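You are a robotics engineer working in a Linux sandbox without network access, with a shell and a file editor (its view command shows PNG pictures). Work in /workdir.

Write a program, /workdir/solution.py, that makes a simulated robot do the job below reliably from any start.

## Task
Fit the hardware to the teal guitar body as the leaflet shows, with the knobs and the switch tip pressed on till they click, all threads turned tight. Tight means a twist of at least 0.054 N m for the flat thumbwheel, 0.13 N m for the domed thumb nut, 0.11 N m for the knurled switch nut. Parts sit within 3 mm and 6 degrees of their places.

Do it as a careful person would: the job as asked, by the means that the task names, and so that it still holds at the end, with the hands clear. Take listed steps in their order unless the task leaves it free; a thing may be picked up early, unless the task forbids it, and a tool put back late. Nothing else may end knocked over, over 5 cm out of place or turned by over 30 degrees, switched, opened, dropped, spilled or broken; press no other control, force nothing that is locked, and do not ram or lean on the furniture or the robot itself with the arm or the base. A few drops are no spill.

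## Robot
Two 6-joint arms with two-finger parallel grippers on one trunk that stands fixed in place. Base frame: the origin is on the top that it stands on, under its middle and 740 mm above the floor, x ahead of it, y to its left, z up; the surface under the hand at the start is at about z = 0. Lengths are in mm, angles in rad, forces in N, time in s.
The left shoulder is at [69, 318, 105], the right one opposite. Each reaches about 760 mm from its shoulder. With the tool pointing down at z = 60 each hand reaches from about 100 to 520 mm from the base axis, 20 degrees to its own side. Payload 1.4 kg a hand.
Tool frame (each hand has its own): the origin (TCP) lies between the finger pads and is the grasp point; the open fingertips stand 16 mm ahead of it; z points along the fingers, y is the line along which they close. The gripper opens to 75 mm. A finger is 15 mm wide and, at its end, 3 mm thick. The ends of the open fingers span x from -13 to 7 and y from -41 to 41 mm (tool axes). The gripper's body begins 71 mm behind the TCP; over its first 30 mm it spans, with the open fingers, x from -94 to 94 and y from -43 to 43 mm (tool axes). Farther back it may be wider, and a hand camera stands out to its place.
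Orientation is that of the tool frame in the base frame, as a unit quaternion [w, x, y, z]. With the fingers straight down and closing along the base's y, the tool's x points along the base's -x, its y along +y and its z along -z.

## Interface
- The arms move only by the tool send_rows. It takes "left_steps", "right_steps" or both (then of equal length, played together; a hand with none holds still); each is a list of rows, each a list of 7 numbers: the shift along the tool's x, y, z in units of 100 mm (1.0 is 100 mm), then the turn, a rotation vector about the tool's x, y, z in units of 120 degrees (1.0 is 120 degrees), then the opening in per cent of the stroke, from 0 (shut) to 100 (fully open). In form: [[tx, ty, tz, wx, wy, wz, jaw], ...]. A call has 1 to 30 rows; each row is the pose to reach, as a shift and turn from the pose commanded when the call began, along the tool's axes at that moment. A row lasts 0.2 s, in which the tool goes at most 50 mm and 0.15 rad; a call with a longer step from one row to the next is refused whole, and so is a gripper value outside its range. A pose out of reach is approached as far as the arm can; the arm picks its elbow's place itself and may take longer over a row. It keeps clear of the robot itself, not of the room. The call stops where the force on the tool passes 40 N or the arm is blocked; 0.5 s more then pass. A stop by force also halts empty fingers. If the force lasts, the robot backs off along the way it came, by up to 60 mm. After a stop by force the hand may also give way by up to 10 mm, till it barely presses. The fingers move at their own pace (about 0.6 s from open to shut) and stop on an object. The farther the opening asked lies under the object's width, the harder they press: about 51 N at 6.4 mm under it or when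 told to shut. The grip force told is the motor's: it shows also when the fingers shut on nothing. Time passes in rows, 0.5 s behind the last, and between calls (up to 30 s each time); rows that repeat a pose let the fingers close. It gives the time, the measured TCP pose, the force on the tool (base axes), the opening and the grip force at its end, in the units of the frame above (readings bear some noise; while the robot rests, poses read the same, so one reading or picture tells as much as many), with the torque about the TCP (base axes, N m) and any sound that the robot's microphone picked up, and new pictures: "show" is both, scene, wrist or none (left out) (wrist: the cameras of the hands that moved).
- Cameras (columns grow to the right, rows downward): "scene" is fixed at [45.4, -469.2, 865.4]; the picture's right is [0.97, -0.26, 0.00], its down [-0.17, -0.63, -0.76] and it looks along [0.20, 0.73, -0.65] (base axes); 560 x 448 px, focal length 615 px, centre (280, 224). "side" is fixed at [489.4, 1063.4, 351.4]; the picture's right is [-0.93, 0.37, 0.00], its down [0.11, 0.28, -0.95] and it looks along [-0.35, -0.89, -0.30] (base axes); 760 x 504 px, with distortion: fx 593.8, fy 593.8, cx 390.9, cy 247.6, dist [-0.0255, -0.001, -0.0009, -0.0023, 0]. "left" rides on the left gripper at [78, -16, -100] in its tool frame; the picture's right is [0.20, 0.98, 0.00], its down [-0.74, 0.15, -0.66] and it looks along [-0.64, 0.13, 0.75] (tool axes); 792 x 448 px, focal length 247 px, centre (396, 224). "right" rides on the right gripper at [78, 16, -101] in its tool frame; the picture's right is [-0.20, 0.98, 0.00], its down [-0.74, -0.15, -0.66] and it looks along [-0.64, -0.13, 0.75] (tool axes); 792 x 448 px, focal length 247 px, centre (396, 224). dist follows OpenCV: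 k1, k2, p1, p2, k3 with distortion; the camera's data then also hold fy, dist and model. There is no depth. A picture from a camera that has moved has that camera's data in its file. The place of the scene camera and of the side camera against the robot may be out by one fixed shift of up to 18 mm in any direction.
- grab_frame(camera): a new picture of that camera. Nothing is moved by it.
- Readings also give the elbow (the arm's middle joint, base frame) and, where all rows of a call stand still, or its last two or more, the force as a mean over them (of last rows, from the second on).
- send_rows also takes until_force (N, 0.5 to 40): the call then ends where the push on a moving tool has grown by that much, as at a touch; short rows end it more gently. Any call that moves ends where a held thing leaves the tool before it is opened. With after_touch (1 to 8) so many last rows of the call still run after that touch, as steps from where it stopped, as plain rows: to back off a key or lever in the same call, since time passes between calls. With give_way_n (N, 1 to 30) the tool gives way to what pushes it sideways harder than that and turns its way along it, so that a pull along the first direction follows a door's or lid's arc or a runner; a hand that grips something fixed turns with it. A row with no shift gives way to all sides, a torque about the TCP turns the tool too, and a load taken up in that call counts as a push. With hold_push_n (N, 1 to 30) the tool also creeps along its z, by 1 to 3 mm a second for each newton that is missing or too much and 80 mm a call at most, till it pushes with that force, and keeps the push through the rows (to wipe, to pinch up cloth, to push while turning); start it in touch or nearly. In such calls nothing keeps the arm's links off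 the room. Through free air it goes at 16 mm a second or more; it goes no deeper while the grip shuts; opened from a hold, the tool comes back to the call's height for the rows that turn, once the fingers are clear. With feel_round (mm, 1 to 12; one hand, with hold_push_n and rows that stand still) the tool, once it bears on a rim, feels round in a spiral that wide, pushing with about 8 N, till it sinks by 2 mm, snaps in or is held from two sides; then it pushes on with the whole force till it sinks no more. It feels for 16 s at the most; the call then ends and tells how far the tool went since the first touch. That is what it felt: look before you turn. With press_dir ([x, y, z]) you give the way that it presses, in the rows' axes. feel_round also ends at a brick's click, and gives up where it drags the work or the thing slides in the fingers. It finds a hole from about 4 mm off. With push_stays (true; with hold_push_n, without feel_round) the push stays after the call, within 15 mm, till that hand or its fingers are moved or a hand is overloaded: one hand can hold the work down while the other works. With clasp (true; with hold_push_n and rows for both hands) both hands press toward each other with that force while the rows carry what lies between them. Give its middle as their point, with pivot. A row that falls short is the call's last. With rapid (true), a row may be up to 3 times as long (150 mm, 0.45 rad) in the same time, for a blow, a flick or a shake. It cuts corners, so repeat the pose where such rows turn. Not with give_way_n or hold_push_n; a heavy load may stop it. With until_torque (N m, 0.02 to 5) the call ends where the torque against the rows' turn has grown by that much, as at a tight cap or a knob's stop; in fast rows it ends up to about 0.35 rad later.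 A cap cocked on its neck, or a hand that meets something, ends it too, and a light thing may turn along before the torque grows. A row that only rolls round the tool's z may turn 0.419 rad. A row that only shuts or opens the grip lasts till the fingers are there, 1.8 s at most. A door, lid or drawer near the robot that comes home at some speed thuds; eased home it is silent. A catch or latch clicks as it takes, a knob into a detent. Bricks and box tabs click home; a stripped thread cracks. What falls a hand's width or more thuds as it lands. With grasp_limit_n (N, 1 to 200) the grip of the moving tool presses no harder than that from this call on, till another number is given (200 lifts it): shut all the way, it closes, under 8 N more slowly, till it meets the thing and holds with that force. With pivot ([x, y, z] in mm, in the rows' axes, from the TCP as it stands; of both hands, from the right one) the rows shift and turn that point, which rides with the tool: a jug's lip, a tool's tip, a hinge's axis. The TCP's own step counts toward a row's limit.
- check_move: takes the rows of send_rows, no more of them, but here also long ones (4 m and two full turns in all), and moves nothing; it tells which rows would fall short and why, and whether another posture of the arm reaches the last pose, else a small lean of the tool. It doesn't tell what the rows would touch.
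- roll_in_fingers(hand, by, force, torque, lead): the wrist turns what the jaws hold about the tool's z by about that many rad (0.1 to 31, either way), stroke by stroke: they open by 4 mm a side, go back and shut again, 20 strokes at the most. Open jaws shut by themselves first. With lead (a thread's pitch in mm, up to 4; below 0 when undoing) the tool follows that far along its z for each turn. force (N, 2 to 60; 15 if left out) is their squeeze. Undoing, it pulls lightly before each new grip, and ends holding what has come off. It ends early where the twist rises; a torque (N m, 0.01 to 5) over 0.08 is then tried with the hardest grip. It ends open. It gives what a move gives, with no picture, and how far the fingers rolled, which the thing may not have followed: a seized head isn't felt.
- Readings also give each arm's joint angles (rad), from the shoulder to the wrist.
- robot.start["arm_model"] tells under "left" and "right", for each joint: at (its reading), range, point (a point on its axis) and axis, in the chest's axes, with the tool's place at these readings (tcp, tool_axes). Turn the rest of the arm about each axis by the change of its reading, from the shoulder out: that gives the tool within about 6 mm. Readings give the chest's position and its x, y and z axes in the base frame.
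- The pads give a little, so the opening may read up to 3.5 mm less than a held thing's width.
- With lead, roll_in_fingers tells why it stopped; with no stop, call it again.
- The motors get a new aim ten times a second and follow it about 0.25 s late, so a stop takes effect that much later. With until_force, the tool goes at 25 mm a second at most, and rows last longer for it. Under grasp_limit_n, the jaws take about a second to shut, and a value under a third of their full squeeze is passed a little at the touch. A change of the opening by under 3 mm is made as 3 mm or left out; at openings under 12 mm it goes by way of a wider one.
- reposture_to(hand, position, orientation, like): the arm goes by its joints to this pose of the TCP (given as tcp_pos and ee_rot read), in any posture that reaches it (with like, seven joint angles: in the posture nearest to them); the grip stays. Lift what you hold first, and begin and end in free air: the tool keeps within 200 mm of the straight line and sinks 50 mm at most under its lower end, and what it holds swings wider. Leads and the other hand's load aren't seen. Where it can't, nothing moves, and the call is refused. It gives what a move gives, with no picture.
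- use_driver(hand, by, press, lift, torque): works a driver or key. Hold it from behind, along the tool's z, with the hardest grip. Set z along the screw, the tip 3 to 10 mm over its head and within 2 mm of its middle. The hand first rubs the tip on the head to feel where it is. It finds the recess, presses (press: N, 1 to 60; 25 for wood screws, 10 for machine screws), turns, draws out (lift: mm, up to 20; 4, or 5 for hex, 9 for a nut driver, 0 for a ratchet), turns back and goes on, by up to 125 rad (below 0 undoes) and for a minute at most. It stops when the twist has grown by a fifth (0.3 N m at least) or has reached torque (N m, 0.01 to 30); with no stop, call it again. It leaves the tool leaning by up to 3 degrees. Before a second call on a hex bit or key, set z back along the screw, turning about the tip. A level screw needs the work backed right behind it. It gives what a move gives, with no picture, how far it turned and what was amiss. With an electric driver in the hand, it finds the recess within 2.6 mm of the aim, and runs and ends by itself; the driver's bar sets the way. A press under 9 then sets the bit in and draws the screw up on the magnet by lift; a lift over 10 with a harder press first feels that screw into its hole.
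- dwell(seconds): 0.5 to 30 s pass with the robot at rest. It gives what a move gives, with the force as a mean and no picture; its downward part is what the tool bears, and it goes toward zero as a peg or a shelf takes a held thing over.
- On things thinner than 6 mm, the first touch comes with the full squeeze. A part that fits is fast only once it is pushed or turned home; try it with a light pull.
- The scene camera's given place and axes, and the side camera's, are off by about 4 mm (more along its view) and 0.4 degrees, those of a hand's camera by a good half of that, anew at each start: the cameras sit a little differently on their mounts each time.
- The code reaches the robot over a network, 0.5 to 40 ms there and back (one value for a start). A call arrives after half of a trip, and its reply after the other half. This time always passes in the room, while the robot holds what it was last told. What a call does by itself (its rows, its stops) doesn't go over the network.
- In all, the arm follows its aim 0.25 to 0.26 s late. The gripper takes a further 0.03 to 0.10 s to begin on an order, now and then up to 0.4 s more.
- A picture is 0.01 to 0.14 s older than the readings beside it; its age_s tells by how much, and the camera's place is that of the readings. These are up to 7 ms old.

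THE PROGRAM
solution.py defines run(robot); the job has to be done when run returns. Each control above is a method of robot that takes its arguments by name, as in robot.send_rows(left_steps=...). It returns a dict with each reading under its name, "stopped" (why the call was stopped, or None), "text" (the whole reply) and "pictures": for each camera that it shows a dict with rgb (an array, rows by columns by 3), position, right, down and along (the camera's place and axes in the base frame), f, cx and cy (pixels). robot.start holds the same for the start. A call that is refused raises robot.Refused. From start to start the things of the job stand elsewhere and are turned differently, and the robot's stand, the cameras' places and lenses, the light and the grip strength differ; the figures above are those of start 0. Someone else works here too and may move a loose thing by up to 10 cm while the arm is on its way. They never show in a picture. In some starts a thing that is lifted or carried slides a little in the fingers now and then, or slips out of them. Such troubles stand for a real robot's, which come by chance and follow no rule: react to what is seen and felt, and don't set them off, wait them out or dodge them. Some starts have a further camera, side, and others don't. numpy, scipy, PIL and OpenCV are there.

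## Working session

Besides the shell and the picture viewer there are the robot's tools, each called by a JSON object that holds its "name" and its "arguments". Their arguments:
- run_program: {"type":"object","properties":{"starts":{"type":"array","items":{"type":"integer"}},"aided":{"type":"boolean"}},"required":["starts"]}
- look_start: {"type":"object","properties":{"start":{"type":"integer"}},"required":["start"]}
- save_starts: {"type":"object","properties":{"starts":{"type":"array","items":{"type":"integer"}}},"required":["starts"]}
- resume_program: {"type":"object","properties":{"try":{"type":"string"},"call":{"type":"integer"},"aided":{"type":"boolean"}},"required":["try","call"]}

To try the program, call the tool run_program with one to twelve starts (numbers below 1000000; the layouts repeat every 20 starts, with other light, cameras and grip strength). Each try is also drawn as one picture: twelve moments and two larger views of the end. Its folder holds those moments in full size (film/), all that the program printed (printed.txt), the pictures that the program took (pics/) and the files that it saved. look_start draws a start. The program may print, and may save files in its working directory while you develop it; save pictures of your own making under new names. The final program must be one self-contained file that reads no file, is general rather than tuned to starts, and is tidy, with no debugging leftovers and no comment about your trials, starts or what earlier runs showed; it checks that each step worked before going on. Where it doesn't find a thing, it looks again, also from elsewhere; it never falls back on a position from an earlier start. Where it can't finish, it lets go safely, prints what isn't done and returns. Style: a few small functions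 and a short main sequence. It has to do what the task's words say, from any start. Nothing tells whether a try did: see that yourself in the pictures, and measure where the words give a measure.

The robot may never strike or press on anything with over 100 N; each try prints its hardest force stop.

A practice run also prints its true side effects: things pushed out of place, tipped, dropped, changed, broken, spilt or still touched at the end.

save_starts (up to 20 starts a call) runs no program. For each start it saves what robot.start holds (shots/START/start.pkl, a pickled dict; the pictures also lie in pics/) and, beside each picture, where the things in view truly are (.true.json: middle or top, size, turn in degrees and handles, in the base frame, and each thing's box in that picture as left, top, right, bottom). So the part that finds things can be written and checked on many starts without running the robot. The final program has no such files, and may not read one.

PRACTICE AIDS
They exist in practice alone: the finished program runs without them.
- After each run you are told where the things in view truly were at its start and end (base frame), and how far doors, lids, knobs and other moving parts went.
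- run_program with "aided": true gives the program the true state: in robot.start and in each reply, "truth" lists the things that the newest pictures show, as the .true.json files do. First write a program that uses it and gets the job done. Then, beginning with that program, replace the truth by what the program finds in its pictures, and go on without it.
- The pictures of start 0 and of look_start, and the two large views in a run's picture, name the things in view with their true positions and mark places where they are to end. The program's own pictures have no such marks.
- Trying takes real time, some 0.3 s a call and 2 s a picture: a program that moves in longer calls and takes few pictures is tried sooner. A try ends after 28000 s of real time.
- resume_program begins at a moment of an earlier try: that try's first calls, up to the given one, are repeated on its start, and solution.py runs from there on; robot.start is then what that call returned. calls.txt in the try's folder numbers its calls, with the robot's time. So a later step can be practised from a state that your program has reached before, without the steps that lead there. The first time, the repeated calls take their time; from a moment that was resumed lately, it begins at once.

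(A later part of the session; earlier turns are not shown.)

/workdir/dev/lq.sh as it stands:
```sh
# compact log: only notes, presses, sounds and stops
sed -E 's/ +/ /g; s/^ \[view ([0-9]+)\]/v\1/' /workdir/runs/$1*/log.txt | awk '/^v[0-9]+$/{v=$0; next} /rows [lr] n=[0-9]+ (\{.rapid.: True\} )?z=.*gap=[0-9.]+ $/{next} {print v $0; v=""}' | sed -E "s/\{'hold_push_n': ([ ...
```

{"name": "run_program", "arguments": {"starts": [402,405,407,409,412,413,414,415,416,417,418,419]}}

```text
start 402: the program ran to its end; ended at 1490 s after 1319 calls; force stops 0; side effects: none; picture: runs/054_start402/film.png
truly, at the start (base frame, mm): open black pickup middle [107.0, 16.0, 13.0], turned 7.0 degrees; cream pickup ring middle [360.0, 103.0, 4.0], turned 8.0 degrees; covered gold pickup middle [171.0, 132.0, 13.0], turned 35.0 degrees; cream pickup ring middle [467.0, 128.0, 4.0], turned 1.0 degrees; saddle bridge middle [428.0, 312.0, 7.0], turned -10.0 degrees; tailpiece middle [489.0, 291.0, 7.0], turned 19.0 degrees; jack plate middle [369.0, 322.0, 9.0], turned -94.0 degrees; cream switch washer middle [249.0, 95.0, 2.0], turned -99.0 degrees; flat thumbwheel middle [256.0, 293.0, 3.0], turned -124.0 degrees; domed thumb nut middle [173.0, 299.0, 7.0], turned -105.0 degrees; flat thumbwheel middle [128.0, 264.0, 3.0], turned -80.0 degrees; domed thumb nut middle [269.0, 152.0, 7.0], turned -103.0 degrees; black knob middle [378.0, 225.0, 8.0], turned -60.0 degrees; black knob middle [304.0, 303.0, 8.0], turned -90.0 degrees; orange knob middle [125.0, 217.0, 8.0], turned -110.0 degrees; orange knob middle [235.0, 237.0, 8.0], turned -86.0 degrees
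truly, at the end (base frame, mm): open black pickup middle [345.0, -211.0, 42.0], turned -90.0 degrees; cream pickup ring middle [345.0, -135.0, 47.0], turned -90.0 degrees; covered gold pickup middle [345.0, -134.0, 42.0], turned -90.0 degrees; cream pickup ring middle [346.0, -211.0, 47.0], turned -90.0 degrees; saddle bridge middle [346.0, -88.0, 58.0], turned 90.0 degrees; tailpiece middle [346.0, -48.0, 50.0], turned -90.0 degrees; jack plate middle [268.0, -167.0, 40.0], turned -91.0 degrees; cream switch washer middle [418.0, -224.0, 45.0], turned 113.0 degrees; flat thumbwheel middle [308.0, -89.0, 48.0], turned 144.0 degrees; domed thumb nut middle [304.0, -47.0, 63.0], turned -156.0 degrees; flat thumbwheel middle [382.0, -89.0, 48.0], turned -131.0 degrees; domed thumb nut middle [386.0, -47.0, 63.0], turned -30.0 degrees; black knob middle [263.0, -13.0, 52.0], turned 159.0 degrees; black knob middle [229.0, -51.0, 52.0], turned 106.0 degrees; orange knob middle [265.0, -77.0, 52.0], turned 95.0 degrees; orange knob middle [235.0, -109.0, 52.0], turned 110.0 degrees

start 405: the program ran to its end; ended at 2001 s after 1673 calls; force stops 2, the hardest at 46 N; side effects: none; picture: runs/054_start405/film.png
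truly, at the start (base frame, mm): open black pickup middle [108.0, 154.0, 13.0], turned 34.0 degrees; cream pickup ring middle [333.0, 285.0, 4.0], turned -3.0 degrees; covered gold pickup middle [187.0, 289.0, 13.0], turned 29.0 degrees; cream pickup ring middle [406.0, 265.0, 4.0], turned 7.0 degrees; saddle bridge middle [438.0, 387.0, 7.0], turned -14.0 degrees; tailpiece middle [526.0, 447.0, 7.0], turned 8.0 degrees; jack plate middle [376.0, 452.0, 9.0], turned -89.0 degrees; cream switch washer middle [282.0, 370.0, 2.0], turned -106.0 degrees; flat thumbwheel middle [144.0, 460.0, 3.0], turned -117.0 degrees; domed thumb nut middle [153.0, 393.0, 7.0], turned -58.0 degrees; flat thumbwheel middle [226.0, 421.0, 3.0], turned -77.0 degrees; domed thumb nut middle [279.0, 303.0, 7.0], turned -102.0 degrees; black knob middle [236.0, 465.0, 8.0], turned -94.0 degrees; black knob middle [294.0, 462.0, 8.0], turned -126.0 degrees; orange knob middle [229.0, 369.0, 8.0], turned -93.0 degrees; orange knob middle [269.0, 241.0, 8.0], turned -95.0 degrees
truly, at the end (base frame, mm):

start 407: the program ran to its end; ended at 1670 s after 1269 calls; force stops 0; side effects: none; picture: runs/054_start407/film.png
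truly, at the start (base frame, mm): open black pickup middle [119.0, 60.0, 13.0], turned -32.0 degrees; cream pickup ring middle [383.0, 137.0, 4.0], turned 7.0 degrees; covered gold pickup middle [255.0, 149.0, 13.0], turned -24.0 degrees; cream pickup ring middle [462.0, 114.0, 4.0], turned 2.0 degrees; saddle bridge middle [482.0, 302.0, 7.0], turned -30.0 degrees; tailpiece middle [569.0, 272.0, 7.0], turned 11.0 degrees; jack plate middle [390.0, 272.0, 9.0], turned -87.0 degrees; cream switch washer middle [328.0, 217.0, 2.0], turned -90.0 degrees; flat thumbwheel middle [253.0, 331.0, 3.0], turned -107.0 degrees; domed thumb nut middle [168.0, 255.0, 7.0], turned -61.0 degrees; flat thumbwheel middle [202.0, 299.0, 3.0], turned -114.0 degrees; domed thumb nut middle [325.0, 159.0, 7.0], turned -80.0 degrees; black knob middle [248.0, 282.0, 8.0], turned -88.0 degrees; black knob middle [313.0, 270.0, 8.0], turned -74.0 degrees; orange knob middle [84.0, 152.0, 8.0], turned -88.0 degrees; orange knob middle [218.0, 227.0, 8.0], turned -96.0 degrees
truly, at the end (base frame, mm): open black pickup middle [345.0, -211.0, 42.0], turned -90.0 degrees; cream pickup ring middle [344.0, -135.0, 47.0], turned -89.0 degrees; covered gold pickup middle [344.0, -135.0, 42.0], turned 90.0 degrees; cream pickup ring middle [344.0, -211.0, 47.0], turned -90.0 degrees; saddle bridge middle [344.0, -89.0, 58.0], turned 89.0 degrees; tailpiece middle [345.0, -48.0, 50.0], turned -90.0 degrees; jack plate middle [266.0, -167.0, 40.0], turned -91.0 degrees; cream switch washer middle [417.0, -225.0, 45.0], turned -156.0 degrees; flat thumbwheel middle [382.0, -89.0, 48.0], turned -75.0 degrees; domed thumb nut middle [304.0, -47.0, 63.0], turned -75.0 degrees; flat thumbwheel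 middle [308.0, -89.0, 48.0], turned 89.0 degrees; domed thumb nut middle [386.0, -47.0, 63.0], turned -146.0 degrees; black knob middle [229.0, -51.0, 52.0], turned 111.0 degrees; black knob middle [263.0, -13.0, 52.0], turned -52.0 degrees; orange knob middle [265.0, -77.0, 52.0], turned 56.0 degrees; orange knob middle [235.0, -109.0, 52.0], turned -28.0 degrees

start 409: the program ran to its end; ended at 1691 s after 1361 calls; force stops 0; side effects: none; picture: runs/054_start409/film.png
truly, at the start (base frame, mm): open black pickup middle [149.0, 83.0, 13.0], turned -11.0 degrees; cream pickup ring middle [379.0, 99.0, 4.0], turned 4.0 degrees; covered gold pickup middle [280.0, 122.0, 13.0], turned -31.0 degrees; cream pickup ring middle [456.0, 161.0, 4.0], turned 3.0 degrees; saddle bridge middle [520.0, 275.0, 7.0], turned 0.0 degrees; tailpiece middle [463.0, 274.0, 7.0], turned 1.0 degrees; jack plate middle [391.0, 293.0, 9.0], turned -83.0 degrees; cream switch washer middle [334.0, 228.0, 2.0], turned -85.0 degrees; flat thumbwheel middle [280.0, 283.0, 3.0], turned -116.0 degrees; domed thumb nut middle [174.0, 315.0, 7.0], turned -70.0 degrees; flat thumbwheel middle [137.0, 228.0, 3.0], turned -94.0 degrees; domed thumb nut middle [211.0, 169.0, 7.0], turned -122.0 degrees; black knob middle [285.0, 342.0, 8.0], turned -77.0 degrees; black knob middle [385.0, 223.0, 8.0], turned -110.0 degrees; orange knob middle [216.0, 249.0, 8.0], turned -109.0 degrees; orange knob middle [274.0, 205.0, 8.0], turned -91.0 degrees
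truly, at the end (base frame, mm): open black pickup middle [345.0, -211.0, 42.0], turned -90.0 degrees; cream pickup ring middle [344.0, -135.0, 47.0], turned -90.0 degrees; covered gold pickup middle [345.0, -135.0, 42.0], turned -90.0 degrees; cream pickup ring middle [344.0, -212.0, 47.0], turned -90.0 degrees; saddle bridge middle [344.0, -89.0, 58.0], turned 90.0 degrees; tailpiece middle [345.0, -46.0, 50.0], turned -90.0 degrees; jack plate middle [267.0, -167.0, 40.0], turned 89.0 degrees; cream switch washer middle [417.0, -225.0, 45.0], turned -107.0 degrees; flat thumbwheel middle [308.0, -89.0, 48.0], turned 178.0 degrees; domed thumb nut middle [304.0, -47.0, 63.0], turned 125.0 degrees; flat thumbwheel middle [382.0, -89.0, 48.0], turned -164.0 degrees; domed thumb nut middle [386.0, -47.0, 63.0], turned -115.0 degrees; black knob middle [229.0, -51.0, 52.0], turned 88.0 degrees; black knob middle [263.0, -13.0, 52.0], turned -43.0 degrees; orange knob middle [235.0, -109.0, 52.0], turned 75.0 degrees; orange knob middle [265.0, -77.0, 52.0], turned -17.0 degrees

start 412: the program ran to its end; ended at 1569 s after 1318 calls; force stops 0; side effects: none; picture: runs/054_start412/film.png
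truly, at the start (base frame, mm): open black pickup middle [150.0, 45.0, 13.0], turned -4.0 degrees; cream pickup ring middle [384.0, 128.0, 4.0], turned -7.0 degrees; covered gold pickup middle [252.0, 134.0, 13.0], turned 1.0 degrees; cream pickup ring middle [463.0, 147.0, 4.0], turned 7.0 degrees; saddle bridge middle [481.0, 265.0, 7.0], turned 27.0 degrees; tailpiece middle [548.0, 297.0, 7.0], turned -10.0 degrees; jack plate middle [384.0, 293.0, 9.0], turned -96.0 degrees; cream switch washer middle [331.0, 233.0, 2.0], turned -94.0 degrees; flat thumbwheel middle [233.0, 321.0, 3.0], turned -100.0 degrees; domed thumb nut middle [157.0, 312.0, 7.0], turned -118.0 degrees; flat thumbwheel middle [115.0, 171.0, 3.0], turned -82.0 degrees; domed thumb nut middle [176.0, 231.0, 7.0], turned -114.0 degrees; black knob middle [335.0, 341.0, 8.0], turned -76.0 degrees; black knob middle [381.0, 222.0, 8.0], turned -95.0 degrees; orange knob middle [271.0, 274.0, 8.0], turned -96.0 degrees; orange knob middle [197.0, 129.0, 8.0], turned -79.0 degrees
truly, at the end (base frame, mm): open black pickup middle [345.0, -211.0, 42.0], turned -90.0 degrees; cream pickup ring middle [345.0, -135.0, 47.0], turned 90.0 degrees; covered gold pickup middle [345.0, -135.0, 42.0], turned -90.0 degrees; cream pickup ring middle [345.0, -211.0, 47.0], turned 90.0 degrees; saddle bridge middle [345.0, -89.0, 58.0], turned -90.0 degrees; tailpiece middle [346.0, -47.0, 50.0], turned -91.0 degrees; jack plate middle [267.0, -168.0, 40.0], turned 89.0 degrees; cream switch washer middle [416.0, -225.0, 45.0], turned -68.0 degrees; flat thumbwheel middle [308.0, -89.0, 48.0], turned -138.0 degrees; domed thumb nut middle [304.0, -47.0, 63.0], turned 174.0 degrees; flat thumbwheel middle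 [382.0, -89.0, 48.0], turned 74.0 degrees; domed thumb nut middle [386.0, -47.0, 63.0], turned -126.0 degrees; black knob middle [263.0, -13.0, 52.0], turned -56.0 degrees; black knob middle [229.0, -51.0, 52.0], turned -39.0 degrees; orange knob middle [235.0, -109.0, 52.0], turned -50.0 degrees; orange knob middle [265.0, -77.0, 52.0], turned 8.0 degrees

start 413: the program ran to its end; ended at 1499 s after 2698 calls; force stops 0; side effects: none; picture: runs/054_start413/film.png
truly, at the start (base frame, mm): open black pickup middle [148.0, 227.0, 13.0], turned 12.0 degrees; cream pickup ring middle [377.0, 322.0, 4.0], turned -11.0 degrees; covered gold pickup middle [261.0, 321.0, 13.0], turned 0.0 degrees; cream pickup ring middle [474.0, 318.0, 4.0], turned -1.0 degrees; saddle bridge middle [476.0, 449.0, 7.0], turned -19.0 degrees; tailpiece middle [591.0, 473.0, 7.0], turned 10.0 degrees; jack plate middle [369.0, 520.0, 9.0], turned -85.0 degrees; cream switch washer middle [301.0, 425.0, 2.0], turned -92.0 degrees; flat thumbwheel middle [147.0, 397.0, 3.0], turned -101.0 degrees; domed thumb nut middle [261.0, 511.0, 7.0], turned -60.0 degrees; flat thumbwheel middle [178.0, 471.0, 3.0], turned -75.0 degrees; domed thumb nut middle [313.0, 367.0, 7.0], turned -75.0 degrees; black knob middle [423.0, 522.0, 8.0], turned -119.0 degrees; black knob middle [310.0, 503.0, 8.0], turned -104.0 degrees; orange knob middle [171.0, 319.0, 8.0], turned -87.0 degrees; orange knob middle [240.0, 419.0, 8.0], turned -100.0 degrees
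truly, at the end (base frame, mm): open black pickup middle [344.0, -11.0, 42.0], turned -90.0 degrees; cream pickup ring middle [345.0, 65.0, 47.0], turned -90.0 degrees; covered gold pickup middle [344.0, 66.0, 42.0], turned -90.0 degrees; cream pickup ring middle [344.0, -11.0, 47.0], turned -90.0 degrees; saddle bridge middle [344.0, 112.0, 58.0], turned -90.0 degrees; tailpiece middle [344.0, 153.0, 50.0], turned 90.0 degrees; jack plate middle [267.0, 34.0, 40.0], turned 89.0 degrees; cream switch washer middle [416.0, -24.0, 45.0], turned 109.0 degrees; flat thumbwheel middle [382.0, 111.0, 48.0], turned 63.0 degrees; domed thumb nut middle [304.0, 153.0, 63.0], turned -121.0 degrees; flat thumbwheel middle [308.0, 111.0, 48.0], turned 90.0 degrees; domed thumb nut middle [386.0, 153.0, 63.0], turned -100.0 degrees; black knob middle [263.0, 187.0, 52.0], turned 161.0 degrees; black knob middle [229.0, 150.0, 52.0], turned 141.0 degrees; orange knob middle [235.0, 92.0, 52.0], turned 81.0 degrees; orange knob middle [265.0, 123.0, 52.0], turned 90.0 degrees

start 414: the program ran to its end; ended at 1544 s after 1190 calls; force stops 0; side effects: none; picture: runs/054_start414/film.png
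truly, at the start (base frame, mm): open black pickup middle [125.0, 68.0, 13.0], turned -8.0 degrees; cream pickup ring middle [377.0, 118.0, 4.0], turned 5.0 degrees; covered gold pickup middle [230.0, 135.0, 13.0], turned -18.0 degrees; cream pickup ring middle [451.0, 132.0, 4.0], turned 2.0 degrees; saddle bridge middle [499.0, 271.0, 7.0], turned 5.0 degrees; tailpiece middle [598.0, 269.0, 7.0], turned -5.0 degrees; jack plate middle [431.0, 321.0, 9.0], turned -65.0 degrees; cream switch washer middle [293.0, 205.0, 2.0], turned -87.0 degrees; flat thumbwheel middle [262.0, 267.0, 3.0], turned -88.0 degrees; domed thumb nut middle [358.0, 323.0, 7.0], turned -91.0 degrees; flat thumbwheel middle [214.0, 316.0, 3.0], turned -59.0 degrees; domed thumb nut middle [311.0, 143.0, 7.0], turned -121.0 degrees; black knob middle [264.0, 312.0, 8.0], turned -80.0 degrees; black knob middle [339.0, 270.0, 8.0], turned -53.0 degrees; orange knob middle [115.0, 153.0, 8.0], turned -57.0 degrees; orange knob middle [169.0, 227.0, 8.0], turned -77.0 degrees
truly, at the end (base frame, mm): open black pickup middle [345.0, -211.0, 42.0], turned -90.0 degrees; cream pickup ring middle [345.0, -135.0, 47.0], turned 90.0 degrees; covered gold pickup middle [345.0, -135.0, 42.0], turned -90.0 degrees; cream pickup ring middle [346.0, -210.0, 47.0], turned 90.0 degrees; saddle bridge middle [345.0, -88.0, 58.0], turned -90.0 degrees; tailpiece middle [346.0, -46.0, 50.0], turned 90.0 degrees; jack plate middle [267.0, -166.0, 40.0], turned -91.0 degrees; cream switch washer middle [417.0, -224.0, 45.0], turned 140.0 degrees; flat thumbwheel middle [308.0, -89.0, 48.0], turned 160.0 degrees; domed thumb nut middle [304.0, -47.0, 63.0], turned -119.0 degrees; flat thumbwheel middle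 [382.0, -89.0, 48.0], turned 136.0 degrees; domed thumb nut middle [386.0, -47.0, 63.0], turned 100.0 degrees; black knob middle [229.0, -51.0, 52.0], turned 99.0 degrees; black knob middle [263.0, -13.0, 52.0], turned 152.0 degrees; orange knob middle [265.0, -77.0, 52.0], turned -166.0 degrees; orange knob middle [235.0, -109.0, 52.0], turned -38.0 degrees

start 415: the program ran to its end; ended at 1335 s after 1444 calls; force stops 0; side effects: none; picture: runs/054_start415/film.png
truly, at the start (base frame, mm): open black pickup middle [216.0, 445.0, 13.0], turned -5.0 degrees; cream pickup ring middle [380.0, 416.0, 4.0], turned -1.0 degrees; covered gold pickup middle [311.0, 434.0, 13.0], turned 8.0 degrees; cream pickup ring middle [459.0, 418.0, 4.0], turned -17.0 degrees; saddle bridge middle [422.0, 577.0, 7.0], turned 8.0 degrees; tailpiece middle [483.0, 598.0, 7.0], turned 28.0 degrees; jack plate middle [377.0, 621.0, 9.0], turned -90.0 degrees; cream switch washer middle [290.0, 536.0, 2.0], turned -86.0 degrees; flat thumbwheel middle [150.0, 646.0, 3.0], turned -87.0 degrees; domed thumb nut middle [274.0, 629.0, 7.0], turned -90.0 degrees; flat thumbwheel middle [272.0, 586.0, 3.0], turned -79.0 degrees; domed thumb nut middle [160.0, 566.0, 7.0], turned -104.0 degrees; black knob middle [376.0, 558.0, 8.0], turned -112.0 degrees; black knob middle [321.0, 591.0, 8.0], turned -115.0 degrees; orange knob middle [114.0, 424.0, 8.0], turned -118.0 degrees; orange knob middle [242.0, 527.0, 8.0], turned -108.0 degrees
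truly, at the end (base frame, mm): open black pickup middle [345.0, 89.0, 42.0], turned -90.0 degrees; cream pickup ring middle [346.0, 165.0, 47.0], turned -90.0 degrees; covered gold pickup middle [346.0, 165.0, 42.0], turned -90.0 degrees; cream pickup ring middle [345.0, 88.0, 47.0], turned -90.0 degrees; saddle bridge middle [345.0, 212.0, 58.0], turned -90.0 degrees; tailpiece middle [346.0, 253.0, 50.0], turned -90.0 degrees; jack plate middle [267.0, 133.0, 40.0], turned 89.0 degrees; cream switch washer middle [418.0, 75.0, 45.0], turned -28.0 degrees; flat thumbwheel middle [382.0, 211.0, 48.0], turned -67.0 degrees; domed thumb nut middle [304.0, 253.0, 63.0], turned -109.0 degrees; flat thumbwheel middle [308.0, 211.0, 48.0], turned -85.0 degrees; domed thumb nut middle [386.0, 253.0, 63.0], turned 175.0 degrees; black knob middle [229.0, 249.0, 52.0], turned -174.0 degrees; black knob middle [263.0, 287.0, 52.0], turned -170.0 degrees; orange knob middle [265.0, 223.0, 52.0], turned 125.0 degrees; orange knob middle [235.0, 191.0, 52.0], turned 174.0 degrees

start 416: the program ran to its end; ended at 1457 s after 1231 calls; force stops 0; side effects: none; picture: runs/054_start416/film.png
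truly, at the start (base frame, mm): open black pickup middle [218.0, 329.0, 13.0], turned -23.0 degrees; cream pickup ring middle [392.0, 322.0, 4.0], turned 1.0 degrees; covered gold pickup middle [303.0, 325.0, 13.0], turned -16.0 degrees; cream pickup ring middle [467.0, 317.0, 4.0], turned 16.0 degrees; saddle bridge middle [474.0, 466.0, 7.0], turned -12.0 degrees; tailpiece middle [527.0, 496.0, 7.0], turned 14.0 degrees; jack plate middle [426.0, 514.0, 9.0], turned -97.0 degrees; cream switch washer middle [336.0, 430.0, 2.0], turned -96.0 degrees; flat thumbwheel middle [157.0, 445.0, 3.0], turned -118.0 degrees; domed thumb nut middle [265.0, 543.0, 7.0], turned -84.0 degrees; flat thumbwheel middle [82.0, 440.0, 3.0], turned -118.0 degrees; domed thumb nut middle [397.0, 455.0, 7.0], turned -65.0 degrees; black knob middle [187.0, 503.0, 8.0], turned -119.0 degrees; black knob middle [264.0, 493.0, 8.0], turned -55.0 degrees; orange knob middle [225.0, 409.0, 8.0], turned -84.0 degrees; orange knob middle [273.0, 428.0, 8.0], turned -60.0 degrees
truly, at the end (base frame, mm): open black pickup middle [344.0, -11.0, 42.0], turned -90.0 degrees; cream pickup ring middle [345.0, 65.0, 47.0], turned -91.0 degrees; covered gold pickup middle [345.0, 65.0, 42.0], turned -91.0 degrees; cream pickup ring middle [345.0, -10.0, 47.0], turned 90.0 degrees; saddle bridge middle [344.0, 112.0, 58.0], turned -90.0 degrees; tailpiece middle [345.0, 153.0, 50.0], turned -90.0 degrees; jack plate middle [267.0, 32.0, 40.0], turned 89.0 degrees; cream switch washer middle [418.0, -25.0, 45.0], turned 92.0 degrees; flat thumbwheel middle [308.0, 111.0, 48.0], turned -109.0 degrees; domed thumb nut middle [386.0, 153.0, 63.0], turned -178.0 degrees; flat thumbwheel middle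 [382.0, 111.0, 48.0], turned -145.0 degrees; domed thumb nut middle [304.0, 153.0, 63.0], turned -96.0 degrees; black knob middle [263.0, 187.0, 52.0], turned -161.0 degrees; black knob middle [229.0, 149.0, 52.0], turned -156.0 degrees; orange knob middle [235.0, 91.0, 52.0], turned -63.0 degrees; orange knob middle [265.0, 123.0, 52.0], turned -29.0 degrees

start 417: the program ran to its end; ended at 1660 s after 1306 calls; force stops 0; side effects: none; picture: runs/054_start417/film.png
truly, at the start (base frame, mm): open black pickup middle [128.0, 97.0, 13.0], turned -5.0 degrees; cream pickup ring middle [309.0, 99.0, 4.0], turned 4.0 degrees; covered gold pickup middle [230.0, 125.0, 13.0], turned -8.0 degrees; cream pickup ring middle [447.0, 155.0, 4.0], turned -16.0 degrees; saddle bridge middle [434.0, 275.0, 7.0], turned 1.0 degrees; tailpiece middle [490.0, 293.0, 7.0], turned -9.0 degrees; jack plate middle [377.0, 310.0, 9.0], turned -85.0 degrees; cream switch washer middle [348.0, 228.0, 2.0], turned -90.0 degrees; flat thumbwheel middle [244.0, 313.0, 3.0], turned -93.0 degrees; domed thumb nut middle [173.0, 260.0, 7.0], turned -83.0 degrees; flat thumbwheel middle [223.0, 271.0, 3.0], turned -107.0 degrees; domed thumb nut middle [180.0, 297.0, 7.0], turned -88.0 degrees; black knob middle [312.0, 333.0, 8.0], turned -86.0 degrees; black knob middle [329.0, 283.0, 8.0], turned -83.0 degrees; orange knob middle [140.0, 212.0, 8.0], turned -93.0 degrees; orange knob middle [201.0, 213.0, 8.0], turned -106.0 degrees
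truly, at the end (base frame, mm): open black pickup middle [344.0, -212.0, 42.0], turned -90.0 degrees; cream pickup ring middle [346.0, -136.0, 47.0], turned 90.0 degrees; covered gold pickup middle [345.0, -136.0, 42.0], turned 90.0 degrees; cream pickup ring middle [345.0, -212.0, 47.0], turned 90.0 degrees; saddle bridge middle [344.0, -89.0, 58.0], turned -90.0 degrees; tailpiece middle [345.0, -48.0, 50.0], turned -90.0 degrees; jack plate middle [267.0, -167.0, 40.0], turned -91.0 degrees; cream switch washer middle [417.0, -225.0, 45.0], turned -27.0 degrees; flat thumbwheel middle [382.0, -89.0, 48.0], turned 29.0 degrees; domed thumb nut middle [386.0, -47.0, 63.0], turned -58.0 degrees; flat thumbwheel middle [308.0, -89.0, 48.0], turned 3.0 degrees; domed thumb nut middle [304.0, -47.0, 63.0], turned 106.0 degrees; black knob middle [263.0, -13.0, 52.0], turned -50.0 degrees; black knob middle [229.0, -51.0, 52.0], turned 115.0 degrees; orange knob middle [265.0, -77.0, 52.0], turned -41.0 degrees; orange knob middle [235.0, -109.0, 52.0], turned 96.0 degrees

start 418: the program ran to its end; ended at 1600 s after 1285 calls; force stops 0; side effects: none; picture: runs/054_start418/film.png
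truly, at the start (base frame, mm): open black pickup middle [153.0, 98.0, 13.0], turned -22.0 degrees; cream pickup ring middle [364.0, 135.0, 4.0], turned -12.0 degrees; covered gold pickup middle [274.0, 125.0, 13.0], turned 14.0 degrees; cream pickup ring middle [467.0, 132.0, 4.0], turned 5.0 degrees; saddle bridge middle [475.0, 293.0, 7.0], turned 24.0 degrees; tailpiece middle [555.0, 258.0, 7.0], turned -27.0 degrees; jack plate middle [399.0, 295.0, 9.0], turned -92.0 degrees; cream switch washer middle [333.0, 230.0, 2.0], turned -80.0 degrees; flat thumbwheel middle [262.0, 297.0, 3.0], turned -99.0 degrees; domed thumb nut middle [160.0, 304.0, 7.0], turned -86.0 degrees; flat thumbwheel middle [209.0, 277.0, 3.0], turned -100.0 degrees; domed thumb nut middle [156.0, 167.0, 7.0], turned -87.0 degrees; black knob middle [291.0, 344.0, 8.0], turned -76.0 degrees; black knob middle [331.0, 282.0, 8.0], turned -102.0 degrees; orange knob middle [89.0, 158.0, 8.0], turned -108.0 degrees; orange knob middle [234.0, 214.0, 8.0], turned -63.0 degrees
truly, at the end (base frame, mm): open black pickup middle [345.0, -211.0, 42.0], turned -90.0 degrees; cream pickup ring middle [345.0, -135.0, 47.0], turned -90.0 degrees; covered gold pickup middle [345.0, -135.0, 42.0], turned -90.0 degrees; cream pickup ring middle [345.0, -212.0, 47.0], turned -90.0 degrees; saddle bridge middle [346.0, -88.0, 58.0], turned -90.0 degrees; tailpiece middle [346.0, -48.0, 50.0], turned 90.0 degrees; jack plate middle [267.0, -166.0, 40.0], turned -90.0 degrees; cream switch washer middle [418.0, -224.0, 45.0], turned -163.0 degrees; flat thumbwheel middle [382.0, -89.0, 48.0], turned 35.0 degrees; domed thumb nut middle [304.0, -47.0, 63.0], turned 104.0 degrees; flat thumbwheel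 middle [308.0, -89.0, 48.0], turned -11.0 degrees; domed thumb nut middle [386.0, -47.0, 63.0], turned -52.0 degrees; black knob middle [263.0, -13.0, 52.0], turned -41.0 degrees; black knob middle [229.0, -51.0, 52.0], turned -67.0 degrees; orange knob middle [265.0, -77.0, 51.0], turned 1.0 degrees; orange knob middle [235.0, -109.0, 52.0], turned 149.0 degrees

start 419: the program ran to its end; ended at 1273 s after 1030 calls; force stops 0; side effects: none; picture: runs/054_start419/film.png
truly, at the start (base frame, mm): open black pickup middle [174.0, 426.0, 13.0], turned -31.0 degrees; cream pickup ring middle [382.0, 417.0, 4.0], turned 13.0 degrees; covered gold pickup middle [289.0, 400.0, 13.0], turned -13.0 degrees; cream pickup ring middle [462.0, 393.0, 4.0], turned -1.0 degrees; saddle bridge middle [416.0, 561.0, 7.0], turned 2.0 degrees; tailpiece middle [503.0, 580.0, 7.0], turned -32.0 degrees; jack plate middle [375.0, 605.0, 9.0], turned -92.0 degrees; cream switch washer middle [308.0, 496.0, 2.0], turned -77.0 degrees; flat thumbwheel middle [118.0, 630.0, 3.0], turned -74.0 degrees; domed thumb nut middle [175.0, 586.0, 7.0], turned -99.0 degrees; flat thumbwheel middle [230.0, 619.0, 3.0], turned -61.0 degrees; domed thumb nut middle [136.0, 562.0, 7.0], turned -110.0 degrees; black knob middle [262.0, 562.0, 8.0], turned -88.0 degrees; black knob middle [313.0, 582.0, 8.0], turned -73.0 degrees; orange knob middle [189.0, 528.0, 8.0], turned -111.0 degrees; orange knob middle [238.0, 478.0, 8.0], turned -81.0 degrees
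truly, at the end (base frame, mm): open black pickup middle [344.0, 89.0, 42.0], turned -90.0 degrees; cream pickup ring middle [344.0, 166.0, 47.0], turned -90.0 degrees; covered gold pickup middle [344.0, 166.0, 42.0], turned -90.0 degrees; cream pickup ring middle [344.0, 88.0, 47.0], turned -90.0 degrees; saddle bridge middle [344.0, 212.0, 58.0], turned -90.0 degrees; tailpiece middle [344.0, 254.0, 50.0], turned -90.0 degrees; jack plate middle [267.0, 133.0, 40.0], turned 89.0 degrees; cream switch washer middle [416.0, 76.0, 45.0], turned 118.0 degrees; flat thumbwheel middle [382.0, 211.0, 48.0], turned 95.0 degrees; domed thumb nut middle [386.0, 253.0, 63.0], turned 176.0 degrees; flat thumbwheel middle [308.0, 211.0, 48.0], turned 137.0 degrees; domed thumb nut middle [304.0, 253.0, 63.0], turned 157.0 degrees; black knob middle [263.0, 287.0, 52.0], turned -147.0 degrees; black knob middle [229.0, 249.0, 52.0], turned -166.0 degrees; orange knob middle [235.0, 191.0, 52.0], turned 131.0 degrees; orange knob middle [265.0, 223.0, 52.0], turned 156.0 degrees
```

```bash
cd /workdir/dev; for s in 402 405 407 409 412 413 414 415 416 417 418 419; do echo "== $s: $(cat ../runs/054_start$s/printed.txt)"; bash sm.sh 054_start$s | tr '\n' ' ' | grep -o '\[[0-9]* [^]]*\]' | tr '\n' ' '; echo; done; bash sm.sh 054_start405
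```

```text
== 402: 

== 405: 
[114 the gold pickup is no longer where it was] [435 the right hand stopped in row 1 (right hand): the force on t] [555 the switch tip is no longer where it was] [561 the switch tip is no longer where it was] [565 the switch tip is no longer where it was] [687 the switch tip does not go on] [770 the left hand stopped in row 1 (left hand): the force on the] [1089 the black knob does not go on] 
== 407: 
[741 the orange knob is not home] [835 the black knob is not home] 
== 409: 
[53 the jack plate is no longer where it was] [248 the thumbwheel is no longer where it was] 
== 412: 
[90 the gold pickup is no longer where it was] [489 the right hand stopped in row 4 (right hand): the held thing] 
== 413: 
[408 the tailpiece is no longer where it was] 
== 414: 

== 415: 
[45 the jack plate is no longer where it was] 
== 416: 
[190 the gold pickup does not go on] [572 the switch tip slid in the fingers] 
== 417: 

== 418: 
[173 the thumbwheel is no longer where it was] 
== 419: 
[548 the domed nut slid in the fingers] 

45:69 0 jack plate l0 . AT(-0.6 -0.4 -0.2) AT(-0.5 -0.4 -0.3) AT(0.0 0.8 -0.1) AT(-0.8 -0.8 -0.4) AT(-0.1 0.7 -0.0) AT(-0.4 -0.1 -7.7) sits 0.97@-12.2 
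111:147 1 gold pickup l0 v61 dropped [(0, 167.0, 222.0, 0.0, 0.63), (180, 167.0, 222.0, -1.0, 0.64)] [114 the gold pickup is no longer where it was] l0 . . AT(0.8 -0.4 -5.0) sits 0.94@-11.6 
150:249 2 black pickup r0 . . AT(-0.2 -0.5 -9.3) sits 0.80@-12.1 
181:306 3 washer r0 . . AT(0.2 0.1 4.0) sits 0.82@-0.1 
213:362 4 thumbwheel l0 . AT(0.5 -0.6 22.8) AT(-0.1 0.3 22.3) AT(0.2 -0.3 22.5) AT(-0.6 -0.8 14.8) tight@1089 sits 0.74@2.3 
290:455 5 thumbwheel l0 . AT(-0.1 -0.7 17.7) tight@1088 sits 0.71@2.7 
347:524 6 ring l0 . AT(0.1 -0.9 3.9) sits 0.94@1.4 
371:554 7 ring r0 . . AT(-0.1 0.8 3.8) sits 0.96@1.2 
401:609 8 switch nut r12.0 . . AT(-0.2 0.6 10.8) pull(10.25>10.3) [435 the right hand stopped in row 1 (right hand): the force on t] r12.0 BODY sits 0.77@10.9 sits 0.96@10.8 sits 0.96@9.3 tight@2053 sits 0.88@5.3 
501:750 9 tailpiece l0 . AT(0.6 0.5 13.0) sits 0.90@1.9 
525:783 10 bridge l0 . AT(0.3 -0.7 17.3) sits 0.83@11.0 sits 0.86@8.2 
552:817 11 switch tip l0 v200 dropped [] [555 the switch tip is no longer where it was] l0 v225 dropped [] [561 the switch tip is no longer where it was] l0 v231 dropped [] [565 the switch tip is no longer where it was] l0 . . AT(0.7 0.3 27.9) AT(-0.5 0.3 27.9) AT(-0.8 -0.9 26.5) AT(-0.3 -2.0 25.4) AT(1.8 -1.6 27.9) AT(2.6 -0.8 27.9) AT(1.6 -1.4 28.0) AT(0.4 0.9 28.0) AT(-0.2 -1.8 25.8) AT(-1.2 0.3 27.7) AT(1.5 -0.6 28.0) AT(-1.0 2.5 27.9) [687 the switch tip does not go on] l0 . AT(-0.3 0.7 28.0) AT(-0.7 -1.0 25.8) AT(0.2 0.5 28.2) AT(0.8 -0.7 28.6) AT(-0.4 -0.6 27.9) AT(1.4 1.0 27.9) AT(-0.1 -1.9 24.7) snap [770 the left hand stopped in row 1 (left hand): the force on the] l0 sits 0.91@17.1 
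775:1201 12 domed nut l0 . AT(-0.0 -0.1 20.4) pull(19.55>19.62) tight@2060 sits 0.79@16.4 
847:1292 13 domed nut l0 . AT(1.0 -0.3 19.9) pull(19.54>19.55) tight@2069 sits 0.85@15.6 
920:1383 14 orange knob l0 . AT(0.4 -0.4 5.1) snap sits 0.96@2.0 
953:1418 15 orange knob l0 . AT(-0.1 -0.4 3.9) snap sits 0.93@1.5 
982:1451 16 black knob l0 . AT(0.7 -0.7 14.6) AT(0.6 0.8 14.1) AT(-0.6 0.5 14.2) AT(-0.4 -0.5 14.1) AT(-1.4 -1.5 14.3) AT(-0.9 1.1 14.2) AT(1.2 0.8 14.1) AT(0.0 -2.1 14.4) AT(-2.4 -0.9 14.2) AT(2.2 -1.2 14.2) AT(0.2 1.4 14.1) AT(-1.6 -0.6 14.1) [1089 the black knob does not go on] l0 . AT(0.4 -0.2 13.9) AT(1.0 -1.2 14.2) AT(-1.6 0.5 5.5) snap sits 0.85@1.5 
1138:1638 17 black knob l0 . AT(-2.3 1.2 4.4) snap sits 0.84@1.0
```

View /workdir/runs/054_start405/film.png

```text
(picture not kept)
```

```bash
cd /workdir/dev; sed -n 401,460p /tmp/054_start405.txt | cut -c1-260; ls ../runs/054_start405/film; grep -n "stopped" ../runs/054_start405/log.txt | grep -v "until\|touch\|twist" | head
```

```text
CHECKPOINT 609 8 switch nut 
 arm right 12.0
 cpu 1.0
v148 spot [380.57 384.45 -0.92 0.01 0.01 69.95] score 0.97 moved [7.77 0.18] 0
 #622 t=760.3 rows l n=5 push3 z=15.7 Fz=3.9 gap=33.3 
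v149 part [380.92 383.4 -1.53 0. 0. 69.89] like 0.96
 landed True [0.06 0.88]
 #632 t=773.2 rows l n=6 push5 z=21.1 Fz=5.0 gap=18.8 
 set down [ 150.53 -0.49 4.15 0.12 -0.52 -120.2 ]
v150 spot [153.46 3.88 3.81 -0.01 0.01 0.01] score 0.97 moved [2.92 4.36] 0
 #646 t=791.5 rows r n=5 push3 z=19.6 Fz=3.7 gap=33.3 
v151 part [ 152.25 3.21 4.44 -0. -0. -120.21] like 0.95
 landed True [ 0.84 -0.99]
v152 held [-0.83 0. -1.11] [ -0.79 -0.02 -1.11 -18.5 0.04 -178.79] like 0.97 sup 1.00
CHECKPOINT 650 8 switch nut held
 ease 0.25724919124183154 276
v153 body [344.51 25.57 43. -0.12 0.27 1.28] edges 369 sup 0.86
 held [-0.79 -0.02 -1.11] [ -0.81 -0.02 -1.11 -18.5 0.04 -178.79] like 0.97 sup 1.00
v154 body [342.94 26.83 42.7 -0.3 0.34 1.51] edges 413 sup 0.85
 held [-0.81 -0.02 -1.11] [ -0.85 -0.07 -1.1 -18.5 0.04 -178.79] like 0.91 sup 0.96
v155 body [343.93 26.07 42.45 -0.35 0.23 1.41] edges 407 sup 0.84
 held [-0.81 -0.02 -1.11] [ -0.68 -0.05 -1.14 -18.5 0.04 -178.79] like 0.90 sup 1.00
 off [ 1.24 -0.21 0.38 0.29 -0.16 0.22]
 #661 t=806.2 rows r n=4 push4 z=69.6 Fz=2.2 gap=18.6 
v156 body [344.14 25.93 42.26 -0.35 0.27 1.3 ] edges 421 sup 0.86
 AT [0. 0.] [-0.24 0.58 10.77]
 #663 t=809.9 rows r n=15 push3 z=68.6 Fz=6.3 gap=18.3 
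v157 body [346.43 26.99 41.92 -0.21 -0.09 1.19] edges 316 sup 0.94
v158 body [345.61 26.83 42.18 -0.23 -0.03 1.34] edges 316 sup 0.95
 pull [-0.05 0.13 10.25] [-0.09 0.16 10.3 ]
v159 body [343.06 26.4 42.93 -0.47 0.14 1.91] edges 224 sup 0.82
 off [-0.26 -1.71 2.35]
 off [-0.85 1.1 -1.2 ]
 #671 t=817.4 rows r n=1 z=77.1 Fz=2.4 gap=61.2 stopped in row 1 (right hand): the force on the tool passed its limit at 46 N 
TROUBLE the right hand stopped in row 1 (right hand): the force on the tool passed its limit at 46 N 
 arm right 12.0
v160 body [339.6 25.83 43.89 0.1 -0.08 2.11] edges 36 sup 0.10
 BODY [262.6 23.47 43.55 -0.11 0.49 -11.64] edges 189 sup 0.64
 sits [[ 0.49 0.58 0.77 0.76]
 [ 3.18 6.84 10.95 11.24]]
v161 body [263.03 22.48 43.42 -0.24 -0.05 -11.71] edges 368 sup 0.85
 sits [[ 0.61 0.96 0.96 0.96]
 [ 3.42 9.58 10.09 10.75]]
v162 body [264.23 22.66 42.8 -0.43 0.27 -12.08] edges 344 sup 0.81
 sits [[ 0.78 0.95 0.96 0.95]
 [ 5.44 8.66 9.32 10.12]]
v163 body [262.39 21.67 43.57 -0.4 0.16 -11.58] edges 270 sup 0.74
v164 body [261.68 22.65 42.72 -0.55 0.23 -11.47] edges 255 sup 0.75
v165 body [262.65 22.74 42.79 -0.47 0.11 -11.68] edges 228 sup 0.70
 off [ 0.19 -0.25 -0.13 0.02 -0.16 0.16]
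v166 body [262.33 22.82 43.2 -0.43 0.16 -11.64] edges 218 sup 0.75
 off [-0.74 0.26 -0.55]
 #694 t=844.9 rows r n=14 twist z=63.8 Fz=-0.4 gap=18.6 
 turned 222.88058230589024 222.88058230589024 [-0.08, 0.01, -0.04] [ 1.14 1.5 6.12 -5.37 -11.22 -59.13]
v167 body [262.76 22.59 43.15 -0.42 0.1 -11.68] edges 214 sup 0.72
 off [ 1.31 0.83 -0.63]
 #699 t=854.1 rows r n=14 twist z=63.9 Fz=0.6 gap=18.8 
 turned 222.19303295173324 445.0736152576235 [-0.13, 0.08, 0.05] [ 1.15 -0.48 5.74 -5.63 -11.48 -58.71]
v168 body [261.26 22.46 43. -0.54 0.36 -11.47] edges 222 sup 0.74
 off [ 0.59 0.18 -0.17]
00_0s.png
01_60s.png
02_126s.png
03_199s.png
04_309s.png
05_474s.png
06_723s.png
07_897s.png
08_1112s.png
09_1372s.png
10_1693s.png
11_2001s.png
997:  #671 t=817.4 rows r n=1  z=77.1 Fz=2.4 gap=61.2 stopped in row 1 (right hand): the force on the tool passed its limit at 46 N (the readings are from after the stop)
1000:TROUBLE the right hand stopped in row 1 (right hand): the force on the tool passed its limit at 46 N (the readings are from after the stop); the commanded pose is now the measured one
1798:  #1198 t=1437.5 rows l n=1  z=79.7 Fz=1.6 gap=19.7 stopped in row 1 (left hand): the force on the tool passed its limit at 40 N (the readings are from after the stop)
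1799:TROUBLE the left hand stopped in row 1 (left hand): the force on the tool passed its limit at 40 N (the readings are from after the stop); the commanded pose is now the measured one
```

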